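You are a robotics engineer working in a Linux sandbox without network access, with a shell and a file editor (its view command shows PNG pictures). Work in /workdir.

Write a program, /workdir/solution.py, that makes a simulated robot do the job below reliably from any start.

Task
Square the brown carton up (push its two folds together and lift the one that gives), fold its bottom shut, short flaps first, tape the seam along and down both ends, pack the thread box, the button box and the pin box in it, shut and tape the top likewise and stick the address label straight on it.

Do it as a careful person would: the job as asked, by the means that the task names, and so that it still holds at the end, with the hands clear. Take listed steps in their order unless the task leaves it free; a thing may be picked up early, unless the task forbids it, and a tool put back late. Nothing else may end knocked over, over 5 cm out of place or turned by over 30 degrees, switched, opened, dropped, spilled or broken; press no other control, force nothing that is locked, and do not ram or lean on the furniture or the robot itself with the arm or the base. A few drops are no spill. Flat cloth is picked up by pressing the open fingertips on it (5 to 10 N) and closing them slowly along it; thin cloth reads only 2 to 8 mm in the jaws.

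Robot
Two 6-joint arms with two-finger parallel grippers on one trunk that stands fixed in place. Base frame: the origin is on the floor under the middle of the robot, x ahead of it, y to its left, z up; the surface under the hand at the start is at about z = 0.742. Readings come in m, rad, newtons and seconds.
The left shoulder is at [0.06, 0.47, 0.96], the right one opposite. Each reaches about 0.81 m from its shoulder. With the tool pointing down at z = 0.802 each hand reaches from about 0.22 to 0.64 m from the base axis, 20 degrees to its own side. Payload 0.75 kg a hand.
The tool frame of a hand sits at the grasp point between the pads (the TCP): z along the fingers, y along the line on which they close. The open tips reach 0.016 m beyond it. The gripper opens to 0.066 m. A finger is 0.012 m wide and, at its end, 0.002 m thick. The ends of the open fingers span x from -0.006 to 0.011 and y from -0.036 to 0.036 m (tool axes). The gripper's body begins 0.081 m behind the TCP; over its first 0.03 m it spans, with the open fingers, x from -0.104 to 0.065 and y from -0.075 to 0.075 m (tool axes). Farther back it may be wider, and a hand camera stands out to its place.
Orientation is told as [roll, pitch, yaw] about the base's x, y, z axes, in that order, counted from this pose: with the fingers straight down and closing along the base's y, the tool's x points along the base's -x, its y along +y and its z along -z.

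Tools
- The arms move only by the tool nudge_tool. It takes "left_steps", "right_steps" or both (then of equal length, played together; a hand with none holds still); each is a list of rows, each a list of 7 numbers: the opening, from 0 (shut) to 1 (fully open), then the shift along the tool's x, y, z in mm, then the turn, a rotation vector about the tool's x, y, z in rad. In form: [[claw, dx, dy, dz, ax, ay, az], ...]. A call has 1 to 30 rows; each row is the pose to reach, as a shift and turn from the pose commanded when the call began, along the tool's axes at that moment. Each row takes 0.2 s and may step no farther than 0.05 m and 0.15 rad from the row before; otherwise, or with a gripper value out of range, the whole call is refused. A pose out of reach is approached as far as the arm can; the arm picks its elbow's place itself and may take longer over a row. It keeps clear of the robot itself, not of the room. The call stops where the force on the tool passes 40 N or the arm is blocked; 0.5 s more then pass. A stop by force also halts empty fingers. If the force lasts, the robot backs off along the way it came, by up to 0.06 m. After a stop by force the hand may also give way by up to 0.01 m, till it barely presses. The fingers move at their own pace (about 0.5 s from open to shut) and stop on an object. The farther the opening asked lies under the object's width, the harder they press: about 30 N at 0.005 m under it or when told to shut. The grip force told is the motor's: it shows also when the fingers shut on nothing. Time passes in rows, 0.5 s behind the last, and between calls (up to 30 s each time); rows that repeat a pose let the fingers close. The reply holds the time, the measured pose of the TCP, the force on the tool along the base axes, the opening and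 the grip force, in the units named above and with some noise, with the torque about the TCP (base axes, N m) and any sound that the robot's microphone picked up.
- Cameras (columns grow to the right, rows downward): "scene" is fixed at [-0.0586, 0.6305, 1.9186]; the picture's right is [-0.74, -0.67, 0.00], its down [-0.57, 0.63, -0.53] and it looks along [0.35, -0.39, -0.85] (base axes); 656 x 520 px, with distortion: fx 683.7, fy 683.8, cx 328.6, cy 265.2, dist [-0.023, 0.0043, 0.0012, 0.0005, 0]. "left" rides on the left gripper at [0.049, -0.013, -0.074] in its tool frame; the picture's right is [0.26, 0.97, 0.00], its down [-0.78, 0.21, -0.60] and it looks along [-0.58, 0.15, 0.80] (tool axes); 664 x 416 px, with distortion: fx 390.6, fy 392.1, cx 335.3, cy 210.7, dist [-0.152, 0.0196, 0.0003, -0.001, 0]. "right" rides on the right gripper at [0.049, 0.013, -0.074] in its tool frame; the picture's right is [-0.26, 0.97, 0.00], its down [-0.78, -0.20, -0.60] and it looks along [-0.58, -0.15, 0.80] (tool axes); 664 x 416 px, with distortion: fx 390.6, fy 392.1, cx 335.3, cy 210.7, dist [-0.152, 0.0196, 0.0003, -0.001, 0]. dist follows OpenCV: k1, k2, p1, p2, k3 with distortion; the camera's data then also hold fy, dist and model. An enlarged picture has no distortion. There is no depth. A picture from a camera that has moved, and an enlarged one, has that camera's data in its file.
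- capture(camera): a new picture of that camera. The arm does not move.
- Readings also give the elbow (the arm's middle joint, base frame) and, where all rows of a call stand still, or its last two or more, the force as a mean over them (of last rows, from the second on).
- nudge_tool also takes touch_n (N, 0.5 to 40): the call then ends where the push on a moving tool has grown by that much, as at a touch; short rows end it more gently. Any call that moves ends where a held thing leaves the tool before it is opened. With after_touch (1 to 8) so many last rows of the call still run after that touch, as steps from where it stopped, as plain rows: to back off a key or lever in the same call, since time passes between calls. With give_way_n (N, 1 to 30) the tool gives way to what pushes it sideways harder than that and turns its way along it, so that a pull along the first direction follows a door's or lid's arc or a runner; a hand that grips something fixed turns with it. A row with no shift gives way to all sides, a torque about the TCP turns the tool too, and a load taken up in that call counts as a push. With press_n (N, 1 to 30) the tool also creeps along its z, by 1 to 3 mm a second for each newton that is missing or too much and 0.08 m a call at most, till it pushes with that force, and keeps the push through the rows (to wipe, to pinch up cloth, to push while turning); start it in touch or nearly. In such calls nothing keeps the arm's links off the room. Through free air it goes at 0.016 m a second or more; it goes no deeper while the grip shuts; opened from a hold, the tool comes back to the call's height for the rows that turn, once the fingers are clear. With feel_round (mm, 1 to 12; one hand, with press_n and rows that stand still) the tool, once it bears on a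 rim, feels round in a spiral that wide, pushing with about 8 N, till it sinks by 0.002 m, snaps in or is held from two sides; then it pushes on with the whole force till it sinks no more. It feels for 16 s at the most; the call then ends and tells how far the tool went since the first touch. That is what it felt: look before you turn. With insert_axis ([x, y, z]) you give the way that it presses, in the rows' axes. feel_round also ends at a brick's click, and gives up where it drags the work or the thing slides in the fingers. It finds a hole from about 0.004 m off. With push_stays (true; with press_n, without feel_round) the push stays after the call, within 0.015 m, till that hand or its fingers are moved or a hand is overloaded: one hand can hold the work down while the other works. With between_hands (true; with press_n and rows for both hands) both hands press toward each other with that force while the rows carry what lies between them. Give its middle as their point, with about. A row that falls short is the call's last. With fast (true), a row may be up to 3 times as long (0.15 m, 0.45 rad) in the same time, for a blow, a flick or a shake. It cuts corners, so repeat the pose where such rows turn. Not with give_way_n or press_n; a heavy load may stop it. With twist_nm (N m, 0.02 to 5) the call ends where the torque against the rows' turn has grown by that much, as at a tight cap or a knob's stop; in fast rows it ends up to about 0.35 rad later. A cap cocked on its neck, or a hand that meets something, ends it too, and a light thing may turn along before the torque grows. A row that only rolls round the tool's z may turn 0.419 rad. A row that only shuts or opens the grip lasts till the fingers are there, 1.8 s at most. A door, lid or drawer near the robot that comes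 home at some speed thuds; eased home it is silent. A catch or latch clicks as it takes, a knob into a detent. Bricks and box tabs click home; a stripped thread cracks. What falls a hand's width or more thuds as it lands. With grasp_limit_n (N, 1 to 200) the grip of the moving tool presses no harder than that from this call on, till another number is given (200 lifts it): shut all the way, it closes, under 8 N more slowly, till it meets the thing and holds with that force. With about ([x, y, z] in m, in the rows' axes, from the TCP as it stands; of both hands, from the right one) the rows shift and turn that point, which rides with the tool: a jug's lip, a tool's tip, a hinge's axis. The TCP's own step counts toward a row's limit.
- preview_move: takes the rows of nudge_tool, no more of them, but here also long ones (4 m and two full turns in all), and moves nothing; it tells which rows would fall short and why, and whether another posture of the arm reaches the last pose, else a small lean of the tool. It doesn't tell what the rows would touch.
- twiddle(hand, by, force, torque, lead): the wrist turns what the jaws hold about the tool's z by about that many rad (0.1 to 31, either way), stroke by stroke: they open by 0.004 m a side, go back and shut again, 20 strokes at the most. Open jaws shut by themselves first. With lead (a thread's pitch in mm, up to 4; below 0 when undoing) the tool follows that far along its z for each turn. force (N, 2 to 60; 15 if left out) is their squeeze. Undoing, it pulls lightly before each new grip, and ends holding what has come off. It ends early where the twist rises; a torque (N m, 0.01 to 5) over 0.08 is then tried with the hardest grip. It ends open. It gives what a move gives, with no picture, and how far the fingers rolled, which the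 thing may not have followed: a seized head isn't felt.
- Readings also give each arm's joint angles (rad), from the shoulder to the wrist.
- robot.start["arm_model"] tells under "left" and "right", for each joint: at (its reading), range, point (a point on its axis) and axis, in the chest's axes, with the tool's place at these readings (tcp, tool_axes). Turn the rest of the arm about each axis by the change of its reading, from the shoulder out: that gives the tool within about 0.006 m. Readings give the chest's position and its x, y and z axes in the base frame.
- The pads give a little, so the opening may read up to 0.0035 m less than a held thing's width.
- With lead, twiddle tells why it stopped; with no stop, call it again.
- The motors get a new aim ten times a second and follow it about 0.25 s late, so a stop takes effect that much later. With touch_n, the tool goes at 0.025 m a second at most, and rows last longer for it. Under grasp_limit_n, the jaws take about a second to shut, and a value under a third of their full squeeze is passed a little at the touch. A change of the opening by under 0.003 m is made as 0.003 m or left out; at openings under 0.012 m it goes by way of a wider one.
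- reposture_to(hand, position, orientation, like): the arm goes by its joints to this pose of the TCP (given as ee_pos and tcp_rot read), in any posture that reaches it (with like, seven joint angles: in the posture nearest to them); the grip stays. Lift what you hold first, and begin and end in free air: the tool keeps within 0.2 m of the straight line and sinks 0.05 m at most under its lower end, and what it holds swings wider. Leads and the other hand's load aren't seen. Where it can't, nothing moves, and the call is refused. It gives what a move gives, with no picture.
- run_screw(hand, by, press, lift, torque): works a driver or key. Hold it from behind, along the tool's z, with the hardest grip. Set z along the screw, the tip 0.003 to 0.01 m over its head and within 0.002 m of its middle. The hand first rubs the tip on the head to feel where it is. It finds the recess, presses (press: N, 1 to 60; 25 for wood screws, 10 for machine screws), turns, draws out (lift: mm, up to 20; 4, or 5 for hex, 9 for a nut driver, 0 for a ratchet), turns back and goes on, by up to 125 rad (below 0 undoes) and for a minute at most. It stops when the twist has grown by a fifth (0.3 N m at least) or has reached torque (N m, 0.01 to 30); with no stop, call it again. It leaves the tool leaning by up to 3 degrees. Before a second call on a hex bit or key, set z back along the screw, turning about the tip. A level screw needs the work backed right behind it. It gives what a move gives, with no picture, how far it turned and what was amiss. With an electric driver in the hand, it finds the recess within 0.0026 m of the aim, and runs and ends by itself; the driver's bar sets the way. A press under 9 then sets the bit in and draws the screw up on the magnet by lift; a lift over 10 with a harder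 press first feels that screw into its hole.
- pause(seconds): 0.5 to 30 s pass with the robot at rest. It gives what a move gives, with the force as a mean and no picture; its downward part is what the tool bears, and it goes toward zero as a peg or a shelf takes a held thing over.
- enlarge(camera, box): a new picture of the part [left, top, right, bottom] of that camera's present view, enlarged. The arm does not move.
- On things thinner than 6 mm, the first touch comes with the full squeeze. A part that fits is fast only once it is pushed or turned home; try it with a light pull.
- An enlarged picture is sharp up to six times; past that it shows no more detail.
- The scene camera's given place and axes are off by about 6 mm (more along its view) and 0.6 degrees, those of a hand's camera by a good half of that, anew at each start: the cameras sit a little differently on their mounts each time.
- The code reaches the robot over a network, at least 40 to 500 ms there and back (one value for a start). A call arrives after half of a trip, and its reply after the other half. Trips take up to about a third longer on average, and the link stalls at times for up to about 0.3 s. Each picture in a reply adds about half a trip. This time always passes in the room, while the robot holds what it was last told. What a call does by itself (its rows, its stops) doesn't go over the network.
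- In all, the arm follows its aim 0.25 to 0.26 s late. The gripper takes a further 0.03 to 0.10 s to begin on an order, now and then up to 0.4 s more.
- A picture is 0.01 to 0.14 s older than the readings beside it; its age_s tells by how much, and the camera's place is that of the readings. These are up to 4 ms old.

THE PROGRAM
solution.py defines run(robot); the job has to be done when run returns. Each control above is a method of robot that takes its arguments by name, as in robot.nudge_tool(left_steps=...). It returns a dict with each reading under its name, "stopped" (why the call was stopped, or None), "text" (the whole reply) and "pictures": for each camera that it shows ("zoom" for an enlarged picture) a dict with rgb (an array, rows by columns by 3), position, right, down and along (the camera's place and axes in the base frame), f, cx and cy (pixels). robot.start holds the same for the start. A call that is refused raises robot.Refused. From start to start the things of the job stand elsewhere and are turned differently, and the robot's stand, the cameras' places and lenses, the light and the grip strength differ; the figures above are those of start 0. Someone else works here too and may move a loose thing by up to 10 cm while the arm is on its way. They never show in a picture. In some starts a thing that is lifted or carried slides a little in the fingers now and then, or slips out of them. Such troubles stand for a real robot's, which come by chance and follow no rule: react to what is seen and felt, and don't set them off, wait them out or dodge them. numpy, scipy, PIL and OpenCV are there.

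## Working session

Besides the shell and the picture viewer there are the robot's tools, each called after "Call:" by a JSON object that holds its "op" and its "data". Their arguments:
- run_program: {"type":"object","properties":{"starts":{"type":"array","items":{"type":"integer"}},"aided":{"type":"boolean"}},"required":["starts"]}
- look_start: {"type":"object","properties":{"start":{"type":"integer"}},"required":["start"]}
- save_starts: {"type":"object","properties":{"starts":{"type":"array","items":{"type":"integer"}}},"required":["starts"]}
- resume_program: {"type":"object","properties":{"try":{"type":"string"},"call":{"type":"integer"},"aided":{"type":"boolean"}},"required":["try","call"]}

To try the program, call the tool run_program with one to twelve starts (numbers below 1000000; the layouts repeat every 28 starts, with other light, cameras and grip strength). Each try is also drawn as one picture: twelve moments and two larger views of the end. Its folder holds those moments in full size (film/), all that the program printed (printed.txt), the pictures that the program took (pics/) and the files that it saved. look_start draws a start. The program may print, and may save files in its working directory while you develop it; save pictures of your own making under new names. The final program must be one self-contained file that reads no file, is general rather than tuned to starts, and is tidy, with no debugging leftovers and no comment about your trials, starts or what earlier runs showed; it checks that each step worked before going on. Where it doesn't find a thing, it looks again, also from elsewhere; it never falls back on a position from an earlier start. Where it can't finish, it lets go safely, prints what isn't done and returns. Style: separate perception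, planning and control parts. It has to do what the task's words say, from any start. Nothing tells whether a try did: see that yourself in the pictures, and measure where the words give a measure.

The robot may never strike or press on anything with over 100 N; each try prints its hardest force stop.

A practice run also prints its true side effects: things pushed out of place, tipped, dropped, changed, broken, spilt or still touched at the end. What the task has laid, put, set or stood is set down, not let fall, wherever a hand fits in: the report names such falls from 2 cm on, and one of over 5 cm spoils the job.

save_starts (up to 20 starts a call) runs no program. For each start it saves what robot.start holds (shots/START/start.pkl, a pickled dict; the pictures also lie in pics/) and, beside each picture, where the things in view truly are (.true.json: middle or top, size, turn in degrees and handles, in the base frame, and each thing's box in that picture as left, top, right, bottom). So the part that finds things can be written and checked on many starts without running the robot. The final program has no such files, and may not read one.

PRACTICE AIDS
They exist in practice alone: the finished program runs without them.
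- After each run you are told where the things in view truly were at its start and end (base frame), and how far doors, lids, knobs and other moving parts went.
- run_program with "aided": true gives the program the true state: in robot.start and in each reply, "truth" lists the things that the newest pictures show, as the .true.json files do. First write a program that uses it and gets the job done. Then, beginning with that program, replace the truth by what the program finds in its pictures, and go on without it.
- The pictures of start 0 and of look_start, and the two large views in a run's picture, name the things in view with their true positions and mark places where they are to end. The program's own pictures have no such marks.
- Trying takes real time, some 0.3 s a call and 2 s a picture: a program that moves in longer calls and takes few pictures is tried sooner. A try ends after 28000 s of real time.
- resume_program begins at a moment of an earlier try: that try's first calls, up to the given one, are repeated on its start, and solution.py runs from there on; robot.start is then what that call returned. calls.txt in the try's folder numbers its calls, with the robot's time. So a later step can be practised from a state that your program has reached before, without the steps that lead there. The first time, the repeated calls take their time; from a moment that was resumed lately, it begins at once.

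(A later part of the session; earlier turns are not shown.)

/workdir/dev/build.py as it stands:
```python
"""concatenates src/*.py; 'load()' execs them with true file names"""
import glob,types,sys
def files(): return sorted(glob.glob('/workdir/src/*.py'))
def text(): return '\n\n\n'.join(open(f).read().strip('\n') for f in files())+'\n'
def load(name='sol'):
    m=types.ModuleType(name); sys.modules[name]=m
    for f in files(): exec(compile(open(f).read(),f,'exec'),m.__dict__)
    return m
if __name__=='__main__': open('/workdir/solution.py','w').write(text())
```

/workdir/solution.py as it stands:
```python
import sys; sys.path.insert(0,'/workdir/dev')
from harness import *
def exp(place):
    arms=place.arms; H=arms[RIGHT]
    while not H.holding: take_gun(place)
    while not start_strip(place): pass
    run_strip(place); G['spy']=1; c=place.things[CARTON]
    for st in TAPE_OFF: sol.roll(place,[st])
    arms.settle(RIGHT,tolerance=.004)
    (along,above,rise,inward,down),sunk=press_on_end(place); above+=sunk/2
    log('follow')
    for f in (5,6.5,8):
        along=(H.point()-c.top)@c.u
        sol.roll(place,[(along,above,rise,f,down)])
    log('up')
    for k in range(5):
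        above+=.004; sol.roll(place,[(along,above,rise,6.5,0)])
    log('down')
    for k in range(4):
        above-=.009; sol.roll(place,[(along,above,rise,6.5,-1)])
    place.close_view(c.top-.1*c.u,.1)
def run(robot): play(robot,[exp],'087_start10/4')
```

```bash
cd /workdir; cat src/56*
```

```text
# ---- turning the standing carton ----

def turning_paths(carton, target):
    """Ways in which the left hand can pinch an upright flap and draw the carton along by it."""
    short = carton.joints[UPPER + NEAR_END] < 15
    out = -X if short else Y
    hinge = ((LENGTH if short else WIDTH) + CARD) / 2 * out - short * SHORT_FLAP_DROP * Z
    for lean, roll in itertools.product((0, 12, 24, 36), (-90, 90)):
        path = []
        for share in np.linspace(0, 1, 9):
            axes = glide(carton, target, min(1.3 * share, 1)).R
            top = carton.top + share ** 2 * (target.top - carton.top)
            point = top + axes @ (hinge + 0.029 * blend(Z, out, share ** 2 * lean))
            R = within_reach(LEFT, point, aimed(heading(-axes @ out), share ** 2 * lean, roll), ZERO)
            path.append(Goal(point, R, 0.7, ZERO))
        above = path[0].p + 0.075 * Z
        yield [path[0]._replace(p=above, R=within_reach(LEFT, above, path[0].R, ZERO))] + path


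# ---- folding flaps: the flap's angle, the fingertip's radius, tilt, opening and force ----

SHORT_FOLD = ((-12, 0.088, 22, 0.7, 0), (-16, 0.055, 22, 0.7, 0), (0, 0.053, 22, 0.7, 0),
              (20, 0.053, 22, 0.7, 3), (45, 0.052, 22, 0.7, 4), (70, 0.05, 22, 0.5, 4),
              (90, 0.046, 22, 0.2, 4), (115, 0.042, 20, 0, 5), (135, 0.04, 15, 0, 5),
              (160, 0.036, 12, 0, 6))
SHORT_RETURN = ((135, 0.04, 15, 0, 3), (110, 0.04, 20, 0, 0), (80, 0.04, 22, 0, 0),
                (45, 0.06, 22, 0, 0), (20, 0.11, 22, 0, 0))
LONG_FOLD = ((-10, 0.095, 30, 0.7, 0), (-16, 0.052, 30, 0.7, 0), (0, 0.05, 30, 0.7, 0),
             (25, 0.05, 30, 0.7, 4), (45, 0.05, 35, 0.5, 5), (70, 0.048, 38, 0.3, 5),
             (92, 0.045, 38, 0.1, 6))
LONG_RETURN = ((70, 0.048, 38, 0.1, 2), (40, 0.05, 35, 0.1, 0), (10, 0.08, 35, 0.1, 0))


def on_flap(side, hinge, inward, lean, angle, radius, tilt, grip, force):
    """The fingers astride a flap, with the pad of the outer one on it."""
    R = turn(inward, lean) @ aimed(heading(inward), tilt, -90 if side == LEFT else 90)
    pad = vec(0.003, -JAW / 2 * grip * np.sign(R[:, 1] @ inward), TIP)
    normal = blend(inward, -Z, angle)
    point = hinge + radius * blend(Z, inward, angle) - 0.002 * normal
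    R = within_reach(side, point, R, pad)
    return Goal(point - R @ pad, R, grip, force * normal)


def folding_paths(carton, short, stages, obstacles):
    """Paths on which both hands fold a pair of flaps together, and their strain."""
    paths = {}
    if short:
        blocks = carton.blocks()
        obstacles = obstacles.plus([blocks[3 + flap]._replace(half=blocks[3 + flap].half - 0.014)
                                    for flap in LONG_FLAPS])
    for side, sign in zip(SIDES, (1, -1)):
        if short:
            inward, across = sign * carton.u, blend(carton.u, carton.v, carton.corner_angle)
            middle = carton.top - (LENGTH + CARD) / 2 * inward - SHORT_FLAP_DROP * Z
            hinges = [middle + aside * across for aside in (0.02, 0.035, 0.005)]
            leans = (0, -11, 11) if side == LEFT else (-11, 0, -22)
        else:
            inward = -sign * carton.v
            hinges = [carton.top - (WIDTH + CARD) / 2 * inward]
            leans = (-22, -11, -33, 0) if side == LEFT else (0, 11, -11)
        flap = (SHORT_FLAPS if short else LONG_FLAPS)[side == LEFT]
        outward = min(carton.joints[flap] + 6, 0)
        paths[side] = easiest(side, ([on_flap(side, hinge, inward, lean,
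                                              angle + outward * (angle < 0), *stage)
                                      for angle, *stage in stages]
                                     for hinge in hinges for lean in leans), obstacles)[0]
    return paths, strain(paths, obstacles)


# ---- taping: the roller's place along and above the seam, the handle's rise, the force ----

GUN_GRASP, GUN_GRASP_TILT, GUN_HANG = vec(-0.089, -0.025, -0.007), 24, 48
GUN_BALLS = np.c_[[ROLLER, vec(0.095, -0.033, 0), vec(0.054, -0.038, 0), ZERO, vec(-0.076, -0.023, 0),
                   vec(-0.166, -0.025, 0)], (0.03, 0.03, 0.035, 0.062, 0.03, 0.022)]
HANGING_GUN = KINDS[GUN].model.at(ZERO).carried((GUN_GRASP, aimed(0, GUN_HANG, 180)), HOME)
TAPE_NEAR = ((0.143, 0.03, 72, 0, 0), (0.135, -0.04, 78, 0, 0), (0.124, -0.04, 78, 0, 0))
TAPE_UP = ((0.116, -0.04, 78, 0, 0), (0.109, -0.04, 78, -7, 0), (0.109, -0.002, 78, -7, 0))
TAPE_OVER = ((0.111, 0.008, 78, -4, 0), (0.111, 0.023, 77, -1, 0))
TAPE_IN = ((0.088, 0.021, 77, -1, 0),)
TAPE_ON = ((0.085, 0.014, 77, -1, -12), (0.035, 0.014, 77, -1, -12))
TAPE_ALONG = ((-0.03, 0.014, 65, -1, -12), (-0.104, 0.014, 45, -1, -10))
TAPE_OFF = ((-0.112, 0.011, 42, 0, -9), (-0.118, 0.003, 35, 0, -3), (-0.119, -0.005, 28, 0, 0))
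TAPE_PRESS = ((-0.114, -0.012, 26, 0, -1),)
END_PRESSES = (2, 3.5, 5, 6.5, 8, 9.5, 11, 12.5)
ROLLER_AT_END = 0.116
TAPE_TAIL = 0.04
TAPE_AWAY = ((-0.13, -0.02, 50, 0, 0), (-0.13, 0.04, 58, 0, 0), (-0.1, 0.065, 62, 0, 0))


def cargo_of(held, balls):
    return np.c_[held.p + balls[:, :3] @ held.R.T, balls[:, 3]]


def gun_grasps(gun):
    for tilt in (GUN_GRASP_TILT, GUN_GRASP_TILT + 5):
        goal = Goal(gun.point(GUN_GRASP), gun.R @ aimed(0, tilt, 180), 0.6, ZERO)
        yield [goal.by(0.07 * Z), goal]


def span_of(side, goal):
    """How far the wrist is from the shoulder."""
    return norm(goal.p - HAND_LENGTH * goal.R[:, 2] - SHOULDER[side])


def gun_lift(grasp):
    """Straight up while the gun swings down in the fingers, then nearer to the shoulder."""
    inward = unit((SHOULDER[RIGHT] - grasp.p) * vec(1, 1, 0))
    return [grasp.by(0.1 * Z, grip=0.0), grasp.by(0.15 * Z + 0.02 * inward, grip=0.0)]


def swung(gun, angle):
    return gun.at(R=turn(Z, angle) @ gun.R)


def gun_swings(gun, angle):
    """Paths on which the fingers, loosely astride the handle, swing the gun about its roll."""
    for along in (-0.165, -0.13):
        path = []
        for share in np.linspace(0, 1, 7):
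            stage = swung(gun, share * angle)
            point = stage.point(vec(along, -0.025, -0.008))
            R = within_reach(RIGHT, point + 0.05 * Z, stage.R @ aimed(0, 0, 180), reach=0.588)
            path.append(tips_at(point, R, 0.58, ZERO))
        yield ([path[0].by(up * Z, grip=0.75) for up in (0.055, 0)] + path
               + [path[-1].by(up * Z, grip=0.75) for up in (0, 0.055)])


def plan_gun_swing(gun, obstacles):
    """By how much to swing the gun for its handle to be within easy reach."""
    def cost(angle):
        grasp = next(gun_grasps(swung(gun, angle)))
        gap = min(obstacles.gap(*footprint(swung(gun, share * angle))) for share in (0.4, 0.7, 1))
        return (0.002 * abs(angle) + 0.4 * (angle != 0) + 2 * ramp(gap, 0.012, 0) * (angle != 0)
                + 20 * max(span_of(RIGHT, grasp[1]) - 0.55, 0) + strain({RIGHT: grasp}, obstacles))

    return min(range(-90, 91, 10), key=cost)


def taping_path(carton, held, stages):
    """Goals for the hand that holds the gun, which lies as held in its frame."""
    path = []
    for along, above, rise, inward, down in stages:
        ahead = -blend(-carton.u, Z, rise)
        R = np.column_stack([ahead, np.cross(ahead, carton.v), -carton.v]) @ held.R.T
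        roller = carton.top + along * carton.u + above * Z
        path.append(Goal(roller - R @ held.point(ROLLER), R, 0.0, inward * carton.u + down * Z))
    return path


EASING_OFF = ((0.003, 2, 14), (0.005, 2, 11), (0.006, 2, 8), (0.006, 1, 4), (0.006, 0, 0))


def seam_holds(carton):
    """Paths on which the left hand's open fingers come down on both long flaps."""
    for tilt in (45, 52, 38):
        goal = tips_at(carton.top - 0.04 * carton.u + 0.003 * Z, aimed(heading(carton.u), tilt), 1.0, ZERO)
        yield [goal.by(0.06 * Z), goal]


def side_holds(carton):
    """Paths on which the left hand's shut tips come down on the carton beside the tape."""
    point = carton.top + 0.055 * carton.v + 0.003 * Z
    for swing in (0, 15, 30):
        R = within_reach(LEFT, point + 0.05 * Z, aimed(heading(-carton.v) + swing, 40, -90))
        goal = tips_at(point, R, 0.0, ZERO)
        yield [goal.by(0.05 * Z), goal]


# ---- turning the carton over between two edges ----

DIAGONAL = np.degrees(np.arctan2(WIDTH, LENGTH))
EDGE_GRIPS = {LEFT: (58, 45, -15), RIGHT: (45, 45, 0)}


def at_edge(side, middle, axis_heading, angle, squeeze=0.0, out=0.0):
    """Open jaws round an upright edge of the carton, turned by angle about its diagonal."""
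    axis = bearing(axis_heading)
    inward = axis if side == LEFT else -axis
    first, last, swing = EDGE_GRIPS[side]
    level = np.cos(np.radians(angle))
    tilt = 90 - (90 - (first if level > 0 else last)) * level
    R = turn(Z, swing) @ turn(axis, angle) @ aimed(heading(inward), tilt, 180)
    return tips_at(middle - (0.0935 + out) * inward, R, 1.0, squeeze * inward)


def turning_over(carton, target):
    """The middle between the hands, the heading of the diagonal and the angle, step by step."""
    start, end = carton.centre - 0.011 * Z, target.centre + 0.011 * Z
    first, last = heading(carton.u) - DIAGONAL, heading(target.u) + DIAGONAL
    stages = [(start + height * Z, first, 0) for height in (0, 0.03, 0.06)]
    for share in np.linspace(0, 1, 19)[1:]:
        middle = start + share * (end - start)
        middle[2] = np.interp(share, (0, 0.15, 0.5, 0.75, 1), (
            start[2] + 0.06, MAT_Z + 0.185, MAT_Z + 0.185, MAT_Z + 0.165, end[2] + 0.07))
        stages.append((middle, first + share * (last - first), 180 * share))
    return stages + [(end + height * Z, last, 180) for height in (0.035, 0)]


def edge_paths(stages, squeeze=0.0, out=0.0):
    return {side: [at_edge(side, *stage, squeeze, out) for stage in stages] for side in SIDES}


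# ---- packing: the end that a box goes to, the hand's tilt at the table and in the carton, and
# the least height of the hand there ----

PACKING = {"thread box": (1, -6, 16, 0.818), "button box": (-1, -18, 16, 0.818),
           "pin box": (0, -12, 20, 0.807)}
FLOOR_Z = MAT_Z + 2 * CARD


def in_carton(carton, height, pitch, toward):
    """The left hand in the open carton, swung so that its tips are toward one end (-1 to 1)."""
    R = turn(Z, heading(carton.v)) @ turn(X, -25 * toward) @ aimed(0, pitch)
    p = carton.centre + 0.034 * carton.v + 0.05 * toward * carton.u
    return Goal(vec(p[0], p[1], height), R, 0.9, ZERO)


def packing_path(carton, held, name):
    """The left hand's way down into the carton until the box nears the floor, and out again."""
    toward, _, pitch, lowest = PACKING[name]
    down = in_carton(carton, 0, pitch, toward)
    height = max(lowest, FLOOR_Z - held.carried(HOME, down[:2]).corners(0)[:, 2].min())
    way_in = ((1.01, pitch + 15, 0), (0.93, pitch, 0), (0.87, pitch - 5, 0),
              (max(0.845, height + 0.015), pitch - 3, 0.3 * toward),
              (height + 0.008, pitch, toward), (height, pitch, toward))
    way_out = ((height + 0.025, pitch, 0.8 * toward), (0.88, pitch, 0.3 * toward),
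               (0.95, pitch + 10, 0), (1.0, pitch + 15, 0))
    return [[in_carton(carton, *stage)._replace(grip=None) for stage in way]
            for way in (way_in, way_out)]


# ---- the label: the fingertips' place along and above it, and the fingers' slope ----

LABEL_ASIDE, LABEL_PINCH = 0.032, vec(0.015 - LABEL_LENGTH / 2, 0, 0)
LABEL_LAYING = ((-0.02, 0.09, 35), (-0.018, 0.052, 35), (-0.026, 0.03, 30), (-0.031, 0.012, 25),
                (-0.033, 0.006, 22))
LABEL_LEAVING = ((-0.033, 0.01, 22), (-0.072, 0.01, 22), (-0.085, 0.05, 30))
LABEL_BALLS = np.array([(0.015, 0, 0, 0.04)])


def pinched_label(roll):
    """The label in the frame of a hand that has pinched its end."""
    return Thing(LABEL_SHAPE, -LABEL_PINCH, LEVEL).carried(tips_at(ZERO, aimed(0, 90, roll))[:2], HOME)


def laid_label(carton):
    return Thing(LABEL_SHAPE, carton.top + carton.R @ vec(0, LABEL_ASIDE, 0.0025), carton.R)


def label_grasps(feeder):
    """Paths on which the fingers close on the label's free end and peel it off the feeder."""
    ahead, point = feeder.R[:, 0], feeder.point(LABEL_PINCH)
    for tilt in (45, 40, 34, 28):
        goal = tips_at(point, aimed(heading(ahead), tilt, -90), 1.0, ZERO)
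        yield [goal.by(0.05 * Z), goal, goal.by(0.002 * Z, grip=0.3)] + [
            goal.by(up * Z + on * ahead, grip=0.0)
            for up, on in ((0.006, 0), (0.02, 0), (0.05, 0.012), (0.08, 0.03), (0.13, 0.04))]


def label_path(carton, held, stages, grip=0.0):
    """Goals for the hand that holds the label, which lies as held in its frame."""
    path = []
    for along, above, rise in stages:
        R = carton.R @ turn(Y, rise) @ held.R.T
        point = carton.top + carton.R @ vec(along, LABEL_ASIDE, above + 0.002)
        path.append(Goal(point - R @ held.point(LABEL_PINCH), R, grip, ZERO))
    return path


def wiping_paths(carton):
    """Paths on which the left hand's shut tips come down on the middle of the label."""
    point = carton.top + carton.R @ vec(-0.005, LABEL_ASIDE + 0.002, 0.002)
    for swing in (0, -12, 12):
        R = within_reach(LEFT, point + 0.05 * Z + 0.04 * carton.u,
                         aimed(heading(-carton.v) + swing, 40, -90))
        goal = tips_at(point, R, 0.0, ZERO)
        yield [goal.by(0.05 * Z), goal]


# ---- the places to work at ----

def standing_cost(carton, fixed, mat):
    """How near a standing carton is to other things and to the edges of the mat and table."""
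    points, radii = footprint(carton)
    beyond = np.maximum(np.abs(points - mat.p).max(0)[:2] - MAT_HALF, 0)
    return (np.maximum(1 - fixed.gap(points, radii) / 0.02, 0) ** 2 + 2 * beyond.sum()
            + (beyond[0] / 0.045) ** 3)


def gun_stretch(carton, held):
    """0 if the arm stays well bent all along the seam, 1 if it gets too straight to feel force."""
    path = taping_path(carton, held, TAPE_NEAR + TAPE_OVER + TAPE_OFF + TAPE_PRESS)
    return max((max(span_of(RIGHT, goal) for goal in path) - 0.55) / 0.038, 0) ** 2


def closing_costs(carton, fixed):
    """The strains of shutting and taping the carton, one by one."""
    yield gun_stretch(carton, HANGING_GUN)
    stages = TAPE_NEAR[:2] + TAPE_OVER[1:] + TAPE_ALONG + TAPE_PRESS + TAPE_AWAY[:2]
    yield strain({RIGHT: taping_path(carton, HANGING_GUN, stages)}, fixed,
                 cargo_of(HANGING_GUN, GUN_BALLS))
    yield easiest(LEFT, seam_holds(carton), fixed)[1]
    yield easiest(LEFT, side_holds(carton), fixed)[1]
    yield folding_paths(carton, True, SHORT_FOLD[::3], fixed)[1]
    yield folding_paths(carton, False, LONG_FOLD[::3], fixed)[1]


def cheapest(trials, first_cost, further_costs):
    """The trial with the least sum of costs, and that sum; hopeless ones are dropped early."""
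    best, least = None, np.inf
    for total, trial in sorted(((first_cost(trial), trial) for trial in trials), key=lambda e: e[0]):
        costs = further_costs(trial)
        while total < least:
            cost = next(costs, None)
            if cost is None:
                best, least = trial, total
            else:
                total += cost
    return best, least


def plan_standing_place(fixed, mat, wish, yaws, lower_shut, further_costs):
    """The easiest place for the standing carton near a wished-for x, y and yaw."""
    trials = [standing_carton((x, y), yaw, lower_shut=lower_shut) for x in np.arange(0.38, 0.53, 0.015)
              for y in wish[1] + np.arange(-0.045, 0.12, 0.015) for yaw in yaws]
    return cheapest(trials, lambda trial: standing_cost(trial, fixed, mat) + 0.01 * abs(
        heading(trial.u) - wish[2]) + norm(trial.centre[:2] - wish[:2]), further_costs)


def bottom_costs(carton, fixed):
    yield strain(edge_paths(turning_over(carton, carton)[:3:2], out=0.035), fixed)
    yield from closing_costs(carton, fixed)


def top_costs(carton, fixed):
    yield strain({RIGHT: label_path(carton, pinched_label(-90), LABEL_LAYING[::4] + LABEL_LEAVING)}, fixed)
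    yield from closing_costs(carton, fixed)


def packing_costs(carton, fixed):
    yield strain({LEFT: [in_carton(carton, *stage) for stage in (
        (1.01, 31, 0), (0.93, 16, 0), (0.818, 16, 1), (0.818, 16, -1))]}, fixed)


def plan_closing_place(fixed, fixed_without_gun, mat, top):
    costs = top_costs if top else bottom_costs
    return plan_standing_place(fixed, mat, CLOSING_PLACE, range(-42, -12, 3), top,
                               lambda trial: costs(trial, fixed_without_gun))[0]


def plan_packing_place(fixed, mat, carton):
    """Where to set the carton down when it is turned over."""
    def costs(trial):
        yield from packing_costs(trial, fixed)
        stages = turning_over(carton, trial)
        yield strain(edge_paths(stages[-1:], out=0.05), fixed)
        yield strain(edge_paths(stages[::2]), fixed)

    return plan_standing_place(fixed, mat, PACKING_PLACE, range(-120, -89, 5), True, costs)[0]
```

```bash
cd /workdir; cat src/50* src/55*; cat dev/harness.py
```

```text
# ======================================================================================
# Planning: free ways and places to look from
# ======================================================================================

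TABLE = Block(vec(0.7, 0, TABLE_Z - 0.2), vec(0.5, 1.2, 0.2))
STAND = [Block(vec(-0.022, 0, 0.633), vec(0.2, 0.7, 0.2))] + [
    Block(vec(0.06, y, z), half) for y in (-0.47, 0.47)
    for z, half in ((0.91, vec(0.06, 0.06, 0.08)), (0.84, vec(0.1, 0.1, 0.012)))]
CLUTTER = Block(vec(0.7, 0, TABLE_Z), vec(0.5, 0.7, 0.08))


def backdrop(x):
    """Where the leaning poster may be as long as it is only known to stand beyond x."""
    axes = turn(Y, 28)
    return Block(vec(x, 0.1, TABLE_Z) + axes @ vec(0.2, 0, 0.15), vec(0.2, 0.33, 0.17), axes)


def poster_block(poster):
    return Block(poster.point(vec(0.145, 0, -0.045)), vec(0.175, 0.235, 0.055), poster.R)


class Obstacles:
    """Blocks, and the balls of the other arm."""

    def __init__(self, blocks, balls=None):
        self.centres, self.halves, self.axes = (np.array(column) for column in zip(*blocks))
        self.blocks, self.balls = blocks, balls

    def plus(self, blocks):
        return Obstacles(self.blocks + blocks, self.balls)

    def gap(self, centres, radii):
        """The least distance from each set of balls, of shape (..., balls, 3)."""
        local = centres @ np.hstack(self.axes) - np.einsum("bi,bij->bj", self.centres,
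                                                           self.axes).ravel()
        beyond = np.abs(local.reshape(*centres.shape[:-1], -1, 3)) - self.halves
        outside = np.maximum(beyond, 0)
        gaps = (np.sqrt(dot(outside, outside)) + np.minimum(beyond.max(-1), 0)).min(-1)
        gap = (gaps - radii).min(-1)
        if self.balls is not None:
            gap = np.minimum(gap, gap_between((centres, radii), self.balls))
        return np.nan_to_num(gap, nan=-1.0)


def gap_between(a, b):
    squares = (dot(a[0], a[0])[..., None] + dot(b[0], b[0])[..., None, :]
               - 2 * a[0] @ np.swapaxes(b[0], -1, -2))
    return (np.sqrt(np.maximum(squares, 0)) - a[1][:, None] - b[1]).min((-1, -2))


def blocked_share(eyes, targets, balls):
    """The share of the targets that the balls hide from each eye."""
    rays = targets - eyes[..., None, :]
    centres = balls[0] - eyes[..., None, :]
    along = unit(rays) @ np.swapaxes(centres, -1, -2)
    aside = dot(centres, centres)[..., None, :] - along ** 2
    return ((aside < balls[1] ** 2) & (along > 0) & (along < norm(rays)[..., None])).any(-1).mean(-1)


def around(point, radius):
    return point + radius * np.array([ZERO, X, -X, Y, -Y, 0.6 * Z, 0.5 * (X + Y), 0.5 * (X - Y),
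                                      -0.5 * (X + Y), 0.5 * (Y - X)])


def plan_route(hand, goal, obstacles, room=0.025):
    """Goals that take the hand from where it is to the goal, round the obstacles."""
    side, start = hand.side, hand.aimed_q
    end = posture(side, goal.p, goal.R)
    if joint_room(end) < 0:
        raise Trouble(f"the {side} hand cannot reach {goal.p.round(3)}")
    grip = hand.aim.grip if goal.grip is None else goal.grip

    def gaps(q):
        return obstacles.gap(*Chain(side, q).balls(max(grip, hand.aim.grip), hand.cargo))

    at_start, at_end = gaps(np.array([start, end])) - 0.002

    def free(a, b):
        q = np.linspace(a, b, int(joint_distance(a, b) / 0.012) + 2)
        need = np.minimum(at_start + 0.15 * joint_distance(q, start),
                          at_end + 0.15 * joint_distance(q, end))
        if hand.upright is not None and (Chain(side, q).R @ hand.upright)[:, 2].min() < -0.25:
            return False
        return (gaps(q) >= np.minimum(need, room)).all()

    corners = [start, end] if free(start, end) else search_way(start, end, free)
    if corners is None:
        raise Trouble(f"the {side} hand finds no free way to {goal.p.round(3)}")
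    q = np.vstack([np.linspace(a, b, int(max(joint_distance(a, b) / 0.03,
                                             np.abs(a - b).max() / 0.12)) + 2)[1:]
                   for a, b in zip(corners, corners[1:])])
    chain = Chain(side, q)
    return [Goal(p, R, grip, ZERO) for p, R in zip(chain.p, chain.R)]


def search_way(start, end, free):
    """Grows a tree from either end until they meet, then cuts the corners of the way."""
    random = np.random.default_rng(0)
    low, high = JOINT_LOW + 0.08, JOINT_HIGH - 0.06
    low[2], low[4] = 0.3, 0.2
    trees = [[[start]], [[end]]]
    for attempt in range(2500):
        mine, theirs = trees[attempt % 2], trees[1 - attempt % 2]
        q = start + (end - start) * random.random()
        q = np.clip(q + random.normal(size=6) * (0.06 + attempt / 4000) / JOINT_WEIGHT, low, high)
        branch = mine[joint_distance(np.array([b[-1] for b in mine]), q).argmin()]
        q = branch[-1] + (q - branch[-1]) * min(1, 0.12 / joint_distance(q, branch[-1]))
        if not free(branch[-1], q):
            continue
        mine.append(branch + [q])
        facing = theirs[joint_distance(np.array([b[-1] for b in theirs]), q).argmin()]
        if free(q, facing[-1]):
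            way = (mine[-1] + facing[::-1])[::-1 if attempt % 2 else 1]
            break
    else:
        return None
    for attempt in range(40):
        i, j = np.sort(random.integers(0, len(way) - 1, 2))
        a = way[i] + (way[i + 1] - way[i]) * random.random() * (attempt % 2)
        b = way[j + 1] + (way[j] - way[j + 1]) * random.random() * (attempt % 2)
        if i < j and free(a, b):
            way = way[:i + 1] + [a, b] * (attempt % 2) + way[j + 1:]
    return way


def easy(q):
    """Whether postures are well within the joints' limits and away from a straight wrist."""
    return (joint_room(q) > 0.12) & (q[..., 2] > 0.4) & (q[..., 4] > 0.3)


def camera_postures(hand, targets, directions, distances, obstacles, random):
    """Free postures in which the hand's camera sees a target over the fingertips."""
    x = unit(np.cross(directions, random.normal(size=directions.shape)))
    camera = np.stack([x, np.cross(directions, x), directions], -1) @ turn(X, -5)
    R = camera @ CAMERA_AXES[hand.side].T
    eyes = targets - distances[:, None] * directions
    q = posture(hand.side, eyes - R @ CAMERA_PLACE[hand.side], R)
    usable = np.flatnonzero(easy(q))
    usable = usable[obstacles.gap(*Chain(hand.side, q[usable]).balls(1.0, hand.cargo)) > 0.03]
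    if not len(usable):
        raise Trouble(f"the {hand.side} camera has no place to look from")
    return q[usable], eyes[usable], usable


def posture_goal(side, q, grip=None):
    chain = Chain(side, q)
    return Goal(chain.p, chain.R, grip)


def plan_look(hand, targets, direction, distance, obstacles, scene_eye):
    """A goal from which the hand's camera sees the targets, roughly along a direction."""
    random = np.random.default_rng(0)
    directions = unit(unit(direction) + random.normal(size=(1500, 3)) * 0.3)
    factors = random.uniform(0.8, 1.4, len(directions))
    q, eyes, used = camera_postures(hand, targets.mean(0), directions, distance * factors,
                                    obstacles, random)
    cost = (joint_distance(q, hand.aimed_q) + 1.2 * norm(directions[used] - unit(direction))
            + 0.7 * np.abs(factors[used] - 1) + blocked_share(eyes, targets, obstacles.balls)
            + 0.6 * blocked_share(scene_eye, targets, Chain(hand.side, q).silhouette(1.0)))
    return posture_goal(hand.side, q[cost.argmin()], 1.0 if hand.cargo is None else None)


def plan_rest(hand, targets, obstacles, scene_eye):
    """A goal to the side of the work from which the arm hides little of the targets."""
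    sign = 1 if hand.side == LEFT else -1
    poses = [(SHOULDER[hand.side] + out * bearing(sign * angle) + up * Z, aimed(sign * angle, tilt))
             for angle in (0, 15, 30, 45, 60) for out, up, tilt in ((0.24, 0.04, 10), (0.33, 0.1, 30))]
    q = posture(hand.side, *map(np.array, zip(*poses)))
    chain = Chain(hand.side, q)
    cost = (blocked_share(scene_eye, targets, chain.silhouette(1.0)) + 0.02 * np.abs(q[:, 0])
            + 9 * ~easy(q) + 9 * (obstacles.gap(*chain.balls(1.0, hand.cargo)) < 0.03))
    return posture_goal(hand.side, q[cost.argmin()])


def plan_calibration(hand, mat, obstacles, count, seed):
    """Goals from which the camera sees the mat in postures that tell the arm's errors apart."""
    random = np.random.default_rng(seed)
    directions = unit(random.normal(size=(1200, 3)) * vec(0.45, 0.45, 0) - Z)
    targets = mat.p + random.normal(size=directions.shape) * vec(0.02, 0.03, 0)
    q = camera_postures(hand, targets, directions, random.uniform(0.27, 0.4, len(targets)),
                        obstacles, random)[0]
    chain = Chain(hand.side, q)
    levers = np.stack([chain.torques(mat.p, force) for force in LEVEL], 1)
    turns = np.stack([chain.torques(mat.p + a, b) - chain.torques(mat.p, b)
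                      for a, b in ((X, Y), (Y, Z), (Z, X))], 1)
    mount = np.concatenate([chain.R, np.zeros_like(chain.R)], 1)
    shift = np.broadcast_to(np.eye(6)[:, [0, 1, 3]], mount.shape)
    slopes = np.concatenate([np.concatenate([levers, 0.2 * turns], 1), 0.2 * mount, shift], 2)
    gains = np.swapaxes(slopes, 1, 2) @ slopes
    known, chosen = 1e-3 * np.eye(12), []
    for _ in range(count):
        merit = np.linalg.slogdet(known + gains)[1]
        merit[chosen] = -np.inf
        chosen.append(merit.argmax())
        known = known + gains[chosen[-1]]
    goals, here = [], hand.aimed_q
    while chosen:
        here = q[chosen.pop(joint_distance(q[chosen], here).argmin())]
        goals.append(posture_goal(hand.side, here, 1.0))
    return goals
# ======================================================================================
# Planning: the paths of the hands for each step, and the places to work at
# ======================================================================================

def strain(paths, obstacles, cargo=None):
    """0 for paths that are easy and clear when played together, 1 or more if they are not safe."""
    margins, balls = [], []
    for side, path in paths.items():
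        q = joint_path(side, np.array([goal.p for goal in path]),
                       np.array([goal.R for goal in path]))
        if np.isnan(q).any():
            return 20.0
        balls.append(Chain(side, q).balls(max(goal.grip for goal in path), cargo))
        margins += [joint_room(q).min() / 0.15, (q[:, 2].min() - 0.4) / 0.25,
                    (np.abs(q[:, 4]).min() - 0.08) / 0.22, obstacles.gap(*balls[-1]).min() / 0.02]
    if len(balls) == 2:
        margins.append((gap_between(*balls).min() + 0.004) / 0.015)
    return min(20.0, (np.maximum(1 - np.array(margins), 0) ** 2).sum())


def both(pairs):
    """Turns a list of goals for both hands into a path for each hand."""
    return {side: [pair[side] for pair in pairs] for side in SIDES}


def easiest(side, paths, obstacles, cargo=None):
    """The least strained of the paths, which come in order of preference, and its strain."""
    best, least = None, np.inf
    for rank, path in enumerate(paths):
        if 0.02 * rank >= least:
            break
        cost = strain({side: path}, obstacles, cargo) + 0.02 * rank
        if cost < least:
            best, least = path, cost
    return best, least


def footprint(thing, height=0.01):
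    """Small balls along the outline of a thing's solids on the table."""
    points = thing.edge_points(slice(None, None, 3))
    points = points[points[:, 2] < TABLE_Z + 0.08]
    return np.c_[points[:, :2], np.full(len(points), TABLE_Z + height)], np.zeros(len(points))


def glide(a, b, share):
    """The thing a on its way to the place of b, turning about its middle."""
    middle = a.R.T @ (a.edge_points(slice(None)).mean(0) - a.p)
    R = rot(share * rotvec(b.R @ a.R.T)) @ a.R
    return a.at(a.point(middle) + share * (b.point(middle) - a.point(middle)) - R @ middle, R)


# ---- sliding, squaring and standing up the carton ----

CLOSING_PLACE, PACKING_PLACE = vec(0.41, -0.04, -30), vec(0.41, 0.05, -105)
TIP_RISES = ((0.0015, 0.006), (0.0025, 0.007), (0.0005, 0.005))
PRISING = ((5, 0), (9, 0.003), (12, 0.007), (12, 0.02), (12, 0.035))
WAIST_TORQUE = 9.3
OPENING = ((25, 0, 12, 24), (32, 0, 10, 28), (40, 0, 8, 32), (55, 0, 6, 38), (70, 0, 5, 40))
OVERFOLDING = ((85, 12, 4, 40), (100, 25, 4, 40), (115, 40, 4, 40), (128, 53, 4, 40),
               (138, 63, 4, 40))
STANDING_ENTRY = ((0.105, 25), (0.067, 20), (0.037, 10), (0, 0))
AWAY = (85, 0, 0, 44, 0.03)
LAYING_BACK = ((125, 50, 3, 40), (112, 30, 2, 42), (102, 15, 1, 46), (96, 4, 0, 48), (90, 0, 0, 46))


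def at_folds(carton, corner, lift, squeeze, tilt, out=0.0):
    """Both hands' shut tips at the folds, as the carton opens and rolls up by the angle lift."""
    u = carton.u
    pivot = carton.p + LENGTH / 2 * u + 0.012 * carton.R[:, 2]
    arms = {LEFT: LENGTH * blend(-u, Z, lift) - (0.003 + out) * u - CARD * Z,
            RIGHT: WIDTH * blend(u, Z, corner - lift) + (0.003 + out) * u - 0.002 * Z}
    push = squeeze * unit(arms[RIGHT] - arms[LEFT])
    turns = {LEFT: aimed(heading(u), max(tilt, 40), -90), RIGHT: aimed(heading(-u), tilt, 90)}
    return {side: tips_at(pivot + arms[side], turns[side], 0.0, sign * push)
            for side, sign in zip(SIDES, (1, -1))}


def beside_fold(side, carton, mat):
    """Where a hand's tips stand on the mat or the table, well off its edge; and the height there."""
    for out in (0.007, 0.019):
        goal = at_folds(carton, 2, 0, 0, 24, out)[side]
        tips = goal.p + TIP * goal.R[:, 2]
        beyond = (np.abs((tips - mat.p) @ mat.R)[:2] - MAT_HALF).max()
        if abs(beyond) > 0.006:
            break
    ground = MAT_Z if beyond < 0 else TABLE_Z
    return goal.by((ground - tips[2]) * Z), ground


def standing_up_paths(carton, target):
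    """Ways to take the lying carton by its upper wall and stand it up.

    The hand levels out as it slides over the flap, so that it keeps clear of the robot's stand.
    """
    w = carton.R[:, 2]
    roof = carton.p + WIDTH * blend(carton.u, carton.v, carton.corner_angle) + CARD / 2 * Z
    R = target.R @ carton.R.T
    for spot, swing, roll, hover in itertools.product((-0.04, -0.06, -0.02, 0.01), (0, 6), (1, -1),
                                                      (0.05, 0.025)):
        inward = blend(-w, carton.u, swing)
        point = roof + spot * carton.u + 0.033 * w
        entry = [tips_at(point - back * inward, axes_from(blend(inward, -Z, pitch), roll * Z),
                         0.5, ZERO) for back, pitch in STANDING_ENTRY]
        lifted = entry[-1].by(0.07 * Z, grip=0.0)
        end = Goal(target.centre + R @ (entry[-1].p - carton.centre), R @ lifted.R, 0.0, ZERO)
        yield entry + [lifted, between(lifted, end.by(hover * Z), 0.5).by((0.005 + hover) * Z),
                       end.by(hover * Z), end.by(0.003 * Z)]


def plan_standing_up(carton, wish, obstacles, mat):
    """Where to stand the carton up, at or short of the wished-for place; the path; its strain."""
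    plans = []
    for short, angle in ((0, 0), (0.025, 0), (0.05, 0), (0.05, -25), (0.09, -25), (0.13, -40)):
        target = standing_carton(wish.centre + short * bearing(115), heading(wish.u) + angle)
        path, cost = easiest(LEFT, standing_up_paths(carton, target), obstacles)
        plans.append((target, path, cost + 6 * short + standing_cost(target, obstacles, mat)))
        if cost < 0.5:
            break
    return min(plans, key=lambda plan: plan[2])


def hardest_squeeze(carton):
    """The force between the folds beyond which an arm counts as blocked."""
    return WAIST_TORQUE / max(abs((carton.p - SHOULDER[side]) @ carton.R[:, 2]) for side in SIDES)


def squaring_paths(carton):
    stages = [(2, 0, 0, 24, 0.012), OPENING[1], OPENING[4], OVERFOLDING[-1], LAYING_BACK[-2], AWAY]
    return both([at_folds(carton, *stage) for stage in stages])


def flat_place_cost(carton, fixed, mat):
    cost = strain(squaring_paths(carton), fixed)
    cost += ramp(fixed.gap(*footprint(carton)), 0.025, 0) ** 2
    if cost < 3:
        standing = standing_carton(CLOSING_PLACE[:2], CLOSING_PLACE[2])
        cost += easiest(LEFT, standing_up_paths(carton.with_joints(0, 88), standing), fixed)[1]
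    folds = np.abs(carton.p + np.outer((-0.11, 0.25), carton.u) - mat.p)[:, :2]
    beyond = np.maximum(folds - vec(0.1, 0.19), 0).sum(0)
    return cost + beyond @ vec(8, 1) + 0.15 * max(23 - hardest_squeeze(carton), 0)


def plan_flat_place(carton, fixed, mat):
    """A place for the flat carton, not far from where it lies, at which it can be squared up."""
    trials = [lying_carton(x, y, yaw) for x in np.arange(0.36, 0.57, 0.02)
              for y in np.arange(0.04, 0.27, 0.02) for yaw in range(-110, -59, 10)]

    def effort(trial):
        return (0.5 * norm(trial.p - carton.p) + 0.1 * norm(rotvec(trial.R @ carton.R.T))
                + 0.3 * np.abs(trial.u[0]))

    best, least = None, np.inf
    for trial in sorted(trials, key=effort):
        if effort(trial) >= least:
            break
        cost = effort(trial) + flat_place_cost(trial, fixed, mat)
        if cost < least and min(fixed.gap(*footprint(glide(carton, trial, share)))
                                for share in (0.25, 0.5, 0.75)) > 0.004:
            best, least = trial, cost
    if best is None:
        raise Trouble("there is no room to square the carton up")
    return best


def plan_slide(carton, target, obstacles, press):
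    """Paths on which both hands slide the flat carton all or part of the way; where it gets to."""
    spots = [vec(s, 0.008, w) for s in np.linspace(-0.07, 0.21, 8) for w in (0, -0.04, 0.04, -0.085, 0.085)]
    pairs = sorted(itertools.permutations(range(len(spots)), 2),
                   key=lambda pair: -min(norm(spots[pair[0]] - spots[pair[1]]), 0.25)
                   + abs(spots[pair[0]][2]) + abs(spots[pair[1]][2]))
    for part in (1, 0.6, 0.4, 0.25):
        stages = [glide(carton, target, part * share) for share in np.linspace(0, 1, 5)]
        paths = {}
        for side, (index, spot) in itertools.product(SIDES, enumerate(spots)):
            points = [stage.point(spot) for stage in stages]
            path = [tips_at(point, aimed(heading(point - SHOULDER[side]), 22), 0.0, -press * Z)
                    for point in points]
            if strain({side: path}, obstacles) < 0.3:
                paths[side, index] = path
        for left, right in pairs:
            if (LEFT, left) in paths and (RIGHT, right) in paths and norm(spots[left] - spots[right]) > 0.17:
                pair = {LEFT: paths[LEFT, left], RIGHT: paths[RIGHT, right]}
                if strain(pair, obstacles) < 0.6:
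                    return pair, stages[-1]
    raise Trouble("the hands cannot get at the flat carton")


def room_needed(carton, target):
    """Balls that cover where the flat carton slides and where the left hand works on it."""
    path = squaring_paths(target)[LEFT]
    q = joint_path(LEFT, np.array([goal.p for goal in path]), np.array([goal.R for goal in path]))
    centres, radii = Chain(LEFT, q).balls(0.0)
    swept = [footprint(glide(carton, target, share)) for share in np.linspace(0, 1, 9)]
    return (np.vstack([*centres] + [balls[0] for balls in swept]),
            np.concatenate([radii] * len(q) + [balls[1] for balls in swept]))


# ---- the boxes ----

def box_balls(name):
    length, width, height = BOX_SIZES[name]
    return np.array([(x, 0, 0, np.hypot(width, height) / 2)
                     for x in np.linspace(-1, 1, 3) * (length - width) / 2])


def box_grasps(box, size, along, tilts):
    """Paths down to a box from either end, to take it so far along from its middle."""
    for tilt, sign in itertools.product(tilts, (1, -1)):
        ahead = sign * box.R[:, 0]
        point = box.p + along * ahead + (size[2] / 2 - 0.016) * Z
        goal = tips_at(point, within_reach(LEFT, point + 0.06 * Z, aimed(heading(ahead), tilt), reach=0.595), 1.0, ZERO)
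        yield [goal.by(0.06 * Z), goal]


def plan_parking(hand, keep_clear, obstacles, mat):
    """A goal at which the hand sets the box that it holds down out of the way."""
    box = hand.held.carried(HOME, hand.pose)
    up = max((*box.R.T[1:], *-box.R.T[1:]), key=lambda axis: axis[2])
    box = box.at(R=rot(np.arccos(min(up[2], 1)) * unit(np.cross(up, Z))) @ box.R)
    height = TABLE_Z + box_extent(hand.holding, box)[2] / 2
    trials = [box.at(vec(x, y, height), turn(Z, angle) @ box.R)
              for x in np.arange(mat.p[0] - 0.09, 0.62, 0.025)
              for y in np.arange(0.28, mat.p[1] + 0.54, 0.025) for angle in range(-60, 61, 30)]
    trials.sort(key=lambda trial: norm(trial.p - box.p) + 0.1 * np.abs(trial.R[1, 0]))
    for room in (0.04, 0.02):
        for trial in trials:
            if min(Obstacles(trial.blocks()).gap(*keep_clear) + 0.015, obstacles.gap(*footprint(trial))) > room:
                R = trial.R @ hand.held.R.T
                goal = Goal(trial.p - R @ hand.held.p, R, 1.0, ZERO)
                if strain({LEFT: [goal.by(0.05 * Z), goal]}, obstacles) < 0.2:
                    return goal._replace(grip=None)
    raise Trouble("there is no room to set a box aside")
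"""dev wrapper: logs, stores every shot with truth, checkpoints. solution.py: from harness import *; def run(robot): play(robot,[steps],ckpt)"""
import sys,os,io,pickle,time,traceback; sys.path.insert(0,'/workdir/dev')
import build; sol=build.load()
from sol import *
np.set_printoptions(precision=4,suppress=True,linewidth=220)
LOG=None; G=dict(n=0,truth={},t0=time.time(),place=None)
def log(*a):
    global LOG
    LOG=LOG or open('log.txt','a',buffering=1); print(f"[{G['n']}]",*a,file=LOG)
sol.print=log
def shapes():
    d={k:v for k,v in vars(sol).items() if isinstance(v,Shape)}; d.update(BOX_SHAPES); return d
def dump(o,f):
    ids={id(v):k for k,v in shapes().items()}
    class P(pickle.Pickler):
        def persistent_id(s,x): return 'robot' if isinstance(x,Proxy) else ids.get(id(x)) if isinstance(x,Shape) else None
    P(f).dump(o)
def undump(f,robot=None):
    class U(pickle.Unpickler):
        def persistent_load(s,k): return robot if k=='robot' else shapes()[k]
    return U(f).load()
class Proxy:
    def __init__(s,r): s.r=r; s.start=r.start; s.Refused=r.Refused; G['truth']={t['name']:t for t in r.start.get('truth',[])}
    def __getattr__(s,name):
        if name.startswith('__'): raise AttributeError(name)
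        def f(**k):
            try: r=getattr(s.r,name)(**k)
            except s.Refused as e: log('REFUSED',name,str(e)[:150]); raise
            G['n']+=1
            if 'time_s' in r: G['last']=r
            if r.get('pictures'): G['seen']={t['name']:t for t in r.get('truth',[])}; G['truth'].update(G['seen'])
            if r.get('stopped') or 'out of reach' in r.get('text',''): log('!!',r.get('stopped') or [l for l in r['text'].split('\n') if 'out of reach' in l][0][:170])
            if r.get('heard'): log('heard',r['heard'])
            return r
        return f
_shoot=Workplace.shoot
def shoot(s,camera,box=None):
    sh=_shoot(s,camera,box); pic=dict(sh.picture); pic['rgb']=cv2.imencode('.png',pic['rgb'])[1]
    with open('shots.pkl','ab') as f: dump(dict(n=G['n'],shot=sh._replace(picture=pic),truth=G.get('seen',{}),things=dict(s.things),hands={h:s.arms[h].pose for h in SIDES}),f)
    return sh
Workplace.shoot=shoot
def load_shots(run):
    out=[]; f=open(f'/workdir/runs/{run}/shots.pkl','rb')
    while True:
        try: d=undump(f)
        except EOFError: return out
        out.append(d)
def decoded(d): return d['shot']._replace(picture=dict(d['shot'].picture,rgb=cv2.imdecode(d['shot'].picture['rgb'],1)))
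def save(place,name):
    with open(name+'.pkl','wb') as f: dump((G['n'],G['truth'],place),f)
    log('CKPT',name,f"t={G.get('last',{}).get('time_s',0):.0f} real={time.time()-G['t0']:.0f} cpu={time.process_time():.0f}")
def restore(path,robot=None):
    G['n'],G['truth'],place=undump(open(f'/workdir/runs/{path}.pkl','rb'),robot); return place
def show(place,tag='',*hs):
    o=tag
    for h in hs or SIDES:
        H=place.arms[h]; p,R=H.pose; o+=f" |{h[0]} {(p*1000).round().astype(int)} e{np.round((p-H.aim.p)*1000).astype(int)} r{np.round(np.degrees(rotvec(R@H.aim.R.T))).astype(int)} F{H.force.round().astype(int)} g{H.opening*1000:.0f}"
    log(o)
def play(robot,steps,ckpt=None):
    r=Proxy(robot); place=restore(ckpt,r) if ckpt else Workplace(r); G['place']=place
    if ckpt:
        was=[place.arms[h].read[0] for h in SIDES]; place.arms._note(robot.start)
        if max(norm(place.arms[h].read[0]-w) for h,w in zip(SIDES,was))>.012: log('REPLAY DIVERGED'); return
    for i,s in enumerate(steps):
        try: s(place)
        except Trouble as e: log('TROUBLE',s.__name__,e,[f'{f.name}:{f.lineno}' for f in traceback.extract_tb(e.__traceback__)][1:]); save(place,'trouble'); return
        except Exception: log(traceback.format_exc()[-1200:]); return
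        save(place,G.get('names',{}).get(i,s.__name__))
def truth_things():
    import layouts; return layouts.from_truth(G['truth'])
def joints(tag=''):
    T=G.get('seen',{}); c=T.get('brown carton')
    log('   true',tag,' '.join(f"{''.join(w[0] if w!='back' else 'K' for w in n.split()[2:])}={t['now']:.0f}" for n,t in sorted(T.items()) if 'now' in t and 'carton' in n and abs(t['now'])>.9 and 'back wall' not in n),(c['centre'],c['yaw'],c['tilt']) if c else '')
def errors(place):
    T=G['truth']; o=''
    for k,n,off,da in ((CARTON,'brown carton',ZERO,0),(GUN,'blue tape gun',vec(.037,.0075,0),0),(FEEDER,'address label',ZERO,90),*((b,b,ZERO,0) for b in BOX_SIZES)):
        if k in place.things and n in T:
            t=place.things[k]; o+=f" {k.split()[0]} {((t.p-vec(*T[n]['centre'])-turn(Z,T[n]['yaw'])@off)*1000).round().astype(int)[:2]}{wrap(heading(t.R[:,0])-T[n]['yaw']-da,KINDS[k].period):.0f}"
    log('   errors',o)

def true_carton():
    T=G['truth']; W=[vec(*T[k]['centre']) for k in ('brown carton','brown carton back wall') if k in T]; return (np.mean(W,0).round(3),T['brown carton']['yaw'])
_track=sol.track
def track(*a,**k):
    r=_track(*a,**k); joints(str(true_carton())); return r
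sol.track=track
def named(name,f): g=lambda p:f(p); g.__name__=name; return g

def true_gun():
    t=G.get('seen',{}).get('blue tape gun'); return t
_roll=sol.roll
def roll(place,stages,hold=0):
    r=_roll(place,stages,hold); spy(place,stages[-1]); return r
sol.roll=roll
def spy(place,tag):
    c=place.things[CARTON]; H=place.arms[RIGHT]; o=''
    if G.get('spy'):
        place.shoot_closely(H.point(),.1); g=H.held.carried(HOME,H.pose); T=G['seen']
        if 'blue tape gun' in T: t=gun_truth(T['blue tape gun'],g.R); o=f"true {(c.R.T@(t.point(ROLLER)-c.top)*1000).round()} rot {np.degrees(rotvec(g.R.T@t.R)).round(1)} {T.get('brown carton',{}).get('centre')}"
    log('  roll',tag,'at',(c.R.T@(H.point()-c.top)*1000).round(),o,'F',(c.R.T@H.force).round(),'g',round(H.opening*1000,1),'q2',H.q[2].round(2))
_settle=Arms.settle
def settle(s,*sides,**k):
    n=G['n']; e0=[(s[h].point()-s[h].point(s[h].aim[:2]))*1000 for h in sides]; _settle(s,*sides,**k)
    if G.get('spy'): log('  settle',G['n']-n,[(a.round(),((s[h].point()-s[h].point(s[h].aim[:2]))*1000).round()) for a,h in zip(e0,sides)])
Arms.settle=settle
def gun_truth(t,R):
    c=vec(*t['centre']); h=vec(*t['handles'][0])-c
    def f(x):
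        Q=rot(x)@R; g=Q[:,0]
        return np.r_[(Q@[-.094,-.0175,0]-h)/.001,(Q[2,2]-np.cos(np.radians(t['tilt'])))/.01,g@turn(Z,t['yaw'])[:,1]/.01,x/.5]
    Q=rot(least_squares(f,np.zeros(3)).x)@R; return Thing(GUN_SHAPE,c+Q@vec(.037,.0075,0),Q)
_send=Arms._send
def send(s,rows,options):
    before={h:s[h].read_q.copy() for h in rows}
    _send(s,rows,options)
    with open('moves.pkl','ab') as f:
        for h,row in rows.items():
            H=s[h]; qs=[nearest_form(posture(h,c.p,c.R),H.read_q) for c in row[-3:]]
            pickle.dump(dict(n=G['n'],side=h,sent=qs,read=H.read_q,before=before[h],rub=H.rubbing,load=H.load,centre=H.load_centre,push=H.aim.push,bias=H.bias,step=H.in_step,opt=bool(options),off=H.offsets,aim=H.aimed_q),f)
Arms._send=send

ALL=[named(f'{i}',s) for i,(s,_) in enumerate(STEPS)]
def full(robot,ckpt=None,upto=99): play(robot,ALL[int(ckpt.split('/')[1])+1 if ckpt else 0:upto],ckpt)
```

```bash
cd /workdir; cat dev/f.sh; . dev/f.sh; f 087_start2 455 520 200; echo ------; f 087_start7 560 600 200
```

```text
f () 
{ 
    awk -F'[][]' -v a=$2 -v b=$3 '$2>=a && $2<=b' runs/$1/log.txt | sed 's/np.float64//g; s/\([0-9]\.[0-9]\{3\}\)[0-9]*/\1/g' | cut -c1-${4:-170}
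}
[459] spot [0.495 0.022 0.792] -27 1.0 0.82
[466] track [0.491 0.026 0.792] -26 [ 91. -11.  81.  39.  83.] 0.87
[466]    true (array([0.494, 0.026, 0.792]), -26.0) Kbf=90 Ktf=-11 fbf=90 ftf=39 lbf=90 ltf=86 lw=90 rbf=90 rtf=85 rw=90 ([0.525, 0.09, 0.792], -26.0, 90)
[466] fold 0.460
[471] track [0.492 0.025 0.792] -26 [ 90. -11.  83.  39.  86.] 0.87
[471]    true (array([0.494, 0.026, 0.792]), -26.0) Kbf=90 Ktf=-11 fbf=90 ftf=39 ltf=86 lw=90 rbf=90 rtf=85 rw=90 ([0.525, 0.09, 0.792], -26.0, 90)
[475] !! stopped in row 18 (right hand): the held thing left the tool; the commanded pose is now the measured one
[475] Trying again, as stopped in row 18 (right hand): the held thing left the tool; the commanded pose is now the measured one.
[481] !! stopped in row 5 (right hand): the held thing left the tool; the commanded pose is now the measured one
[482] spot [ 0.534 -0.     0.792] -23 1.0 0.51
[489] track [0.473 0.005 0.792] -24 [ 91. -12.  80.  34.  82.] 0.74
[489]    true (array([0.476, 0.005, 0.792]), -24.0) Kbf=90 Ktf=-12 fbf=90 ftf=34 lbf=90 ltf=85 lw=90 rtf=84 rw=90 ([0.505, 0.07, 0.792], -24.0, 90)
[489] fold 0.428
[494] track [0.474 0.005 0.792] -24 [ 91. -12.  82.  34.  86.] 0.87
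[494]    true (array([0.476, 0.005, 0.792]), -24.0) Kbf=90 Ktf=-12 fbf=90 ftf=34 ltf=85 lw=90 rbf=90 rtf=84 rw=90 ([0.505, 0.07, 0.792], -24.0, 90)
[501] !! stopped in row 3 (right hand): the held thing left the tool; the commanded pose is now the measured one
[501] Trying again, as stopped in row 3 (right hand): the held thing left the tool; the commanded pose is now the measured one.
[508] spot [0.482 0.014 0.792] -24 1.0 0.58
[514] track [0.48  0.016 0.792] -24 [ 91. -12.  80.  28.  83.] 0.88
[514]    true (array([0.483, 0.015, 0.792]), -24.0) Kbf=90 Ktf=-12 fbf=90 ftf=28 lbf=90 ltf=84 lw=90 rtf=83 rw=90 ([0.511, 0.081, 0.792], -24.0, 90)
[514] fold 0.439
[519] track [0.48  0.015 0.792] -24 [ 91. -11.  81.  27.  85.] 0.87
[519]    true (array([0.483, 0.015, 0.792]), -24.0) Kbf=90 Ktf=-12 fbf=90 ftf=28 ltf=84 lw=90 rbf=90 rtf=83 rw=90 ([0.511, 0.081, 0.792], -24.0, 90)
------
[567] track [ 0.451 -0.057  0.792] -19 [91.  0.  7. -1. 55.] 0.84
[567]    true (array([ 0.452, -0.054,  0.792]), -18.0) Kbf=90 lbf=90 ltf=59 lw=89 rtf=7 rw=89 ([0.474, 0.015, 0.792], -18.0, 90)
[567] closing place [ 0.451 -0.057  0.792] -19 [ 0.455 -0.055  0.792] -18 0.9 0.67
[567] fold 1.617
[572] track [ 0.451 -0.057  0.792] -19 [91.  0.  7. -1. 55.] 0.84
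[572]    true (array([ 0.452, -0.054,  0.792]), -18.0) Kbf=90 fbf=90 ltf=59 lw=89 rbf=90 rtf=7 rw=89 ([0.474, 0.015, 0.792], -18.0, 90)
[575] !! stopped in row 24 (right hand): the force on the tool passed its limit at 40 N (the readings are from after the stop); the commanded pose is now the measured one
[575] Trying again, as stopped in row 24 (right hand): the force on the tool passed its limit at 40 N (the readings are from after the stop); the commanded pose is now the measured one.
[582] spot [ 0.414 -0.025  0.792] -16 1.0 0.79
[589] track [ 0.413 -0.025  0.792] -17 [91. -0. -2. -2. 48.] 0.81
[589]    true (array([ 0.414, -0.022,  0.792]), -16.0) Kbf=90 lbf=90 ltf=52 lw=89 rtf=-2 rw=89 ([0.433, 0.047, 0.792], -16.0, 90)
[589] closing place [ 0.413 -0.025  0.792] -17 [ 0.455 -0.055  0.792] -18 4.54 0.67
[594] track [ 0.413 -0.025  0.792] -17 [91.  0. -2. -0. 48.] 0.89
[594]    true (array([ 0.414, -0.022,  0.792]), -16.0) Kbf=90 fbf=90 ltf=52 lw=89 rbf=90 rtf=-2 rw=89 ([0.433, 0.047, 0.792], -16.0, 90)
```

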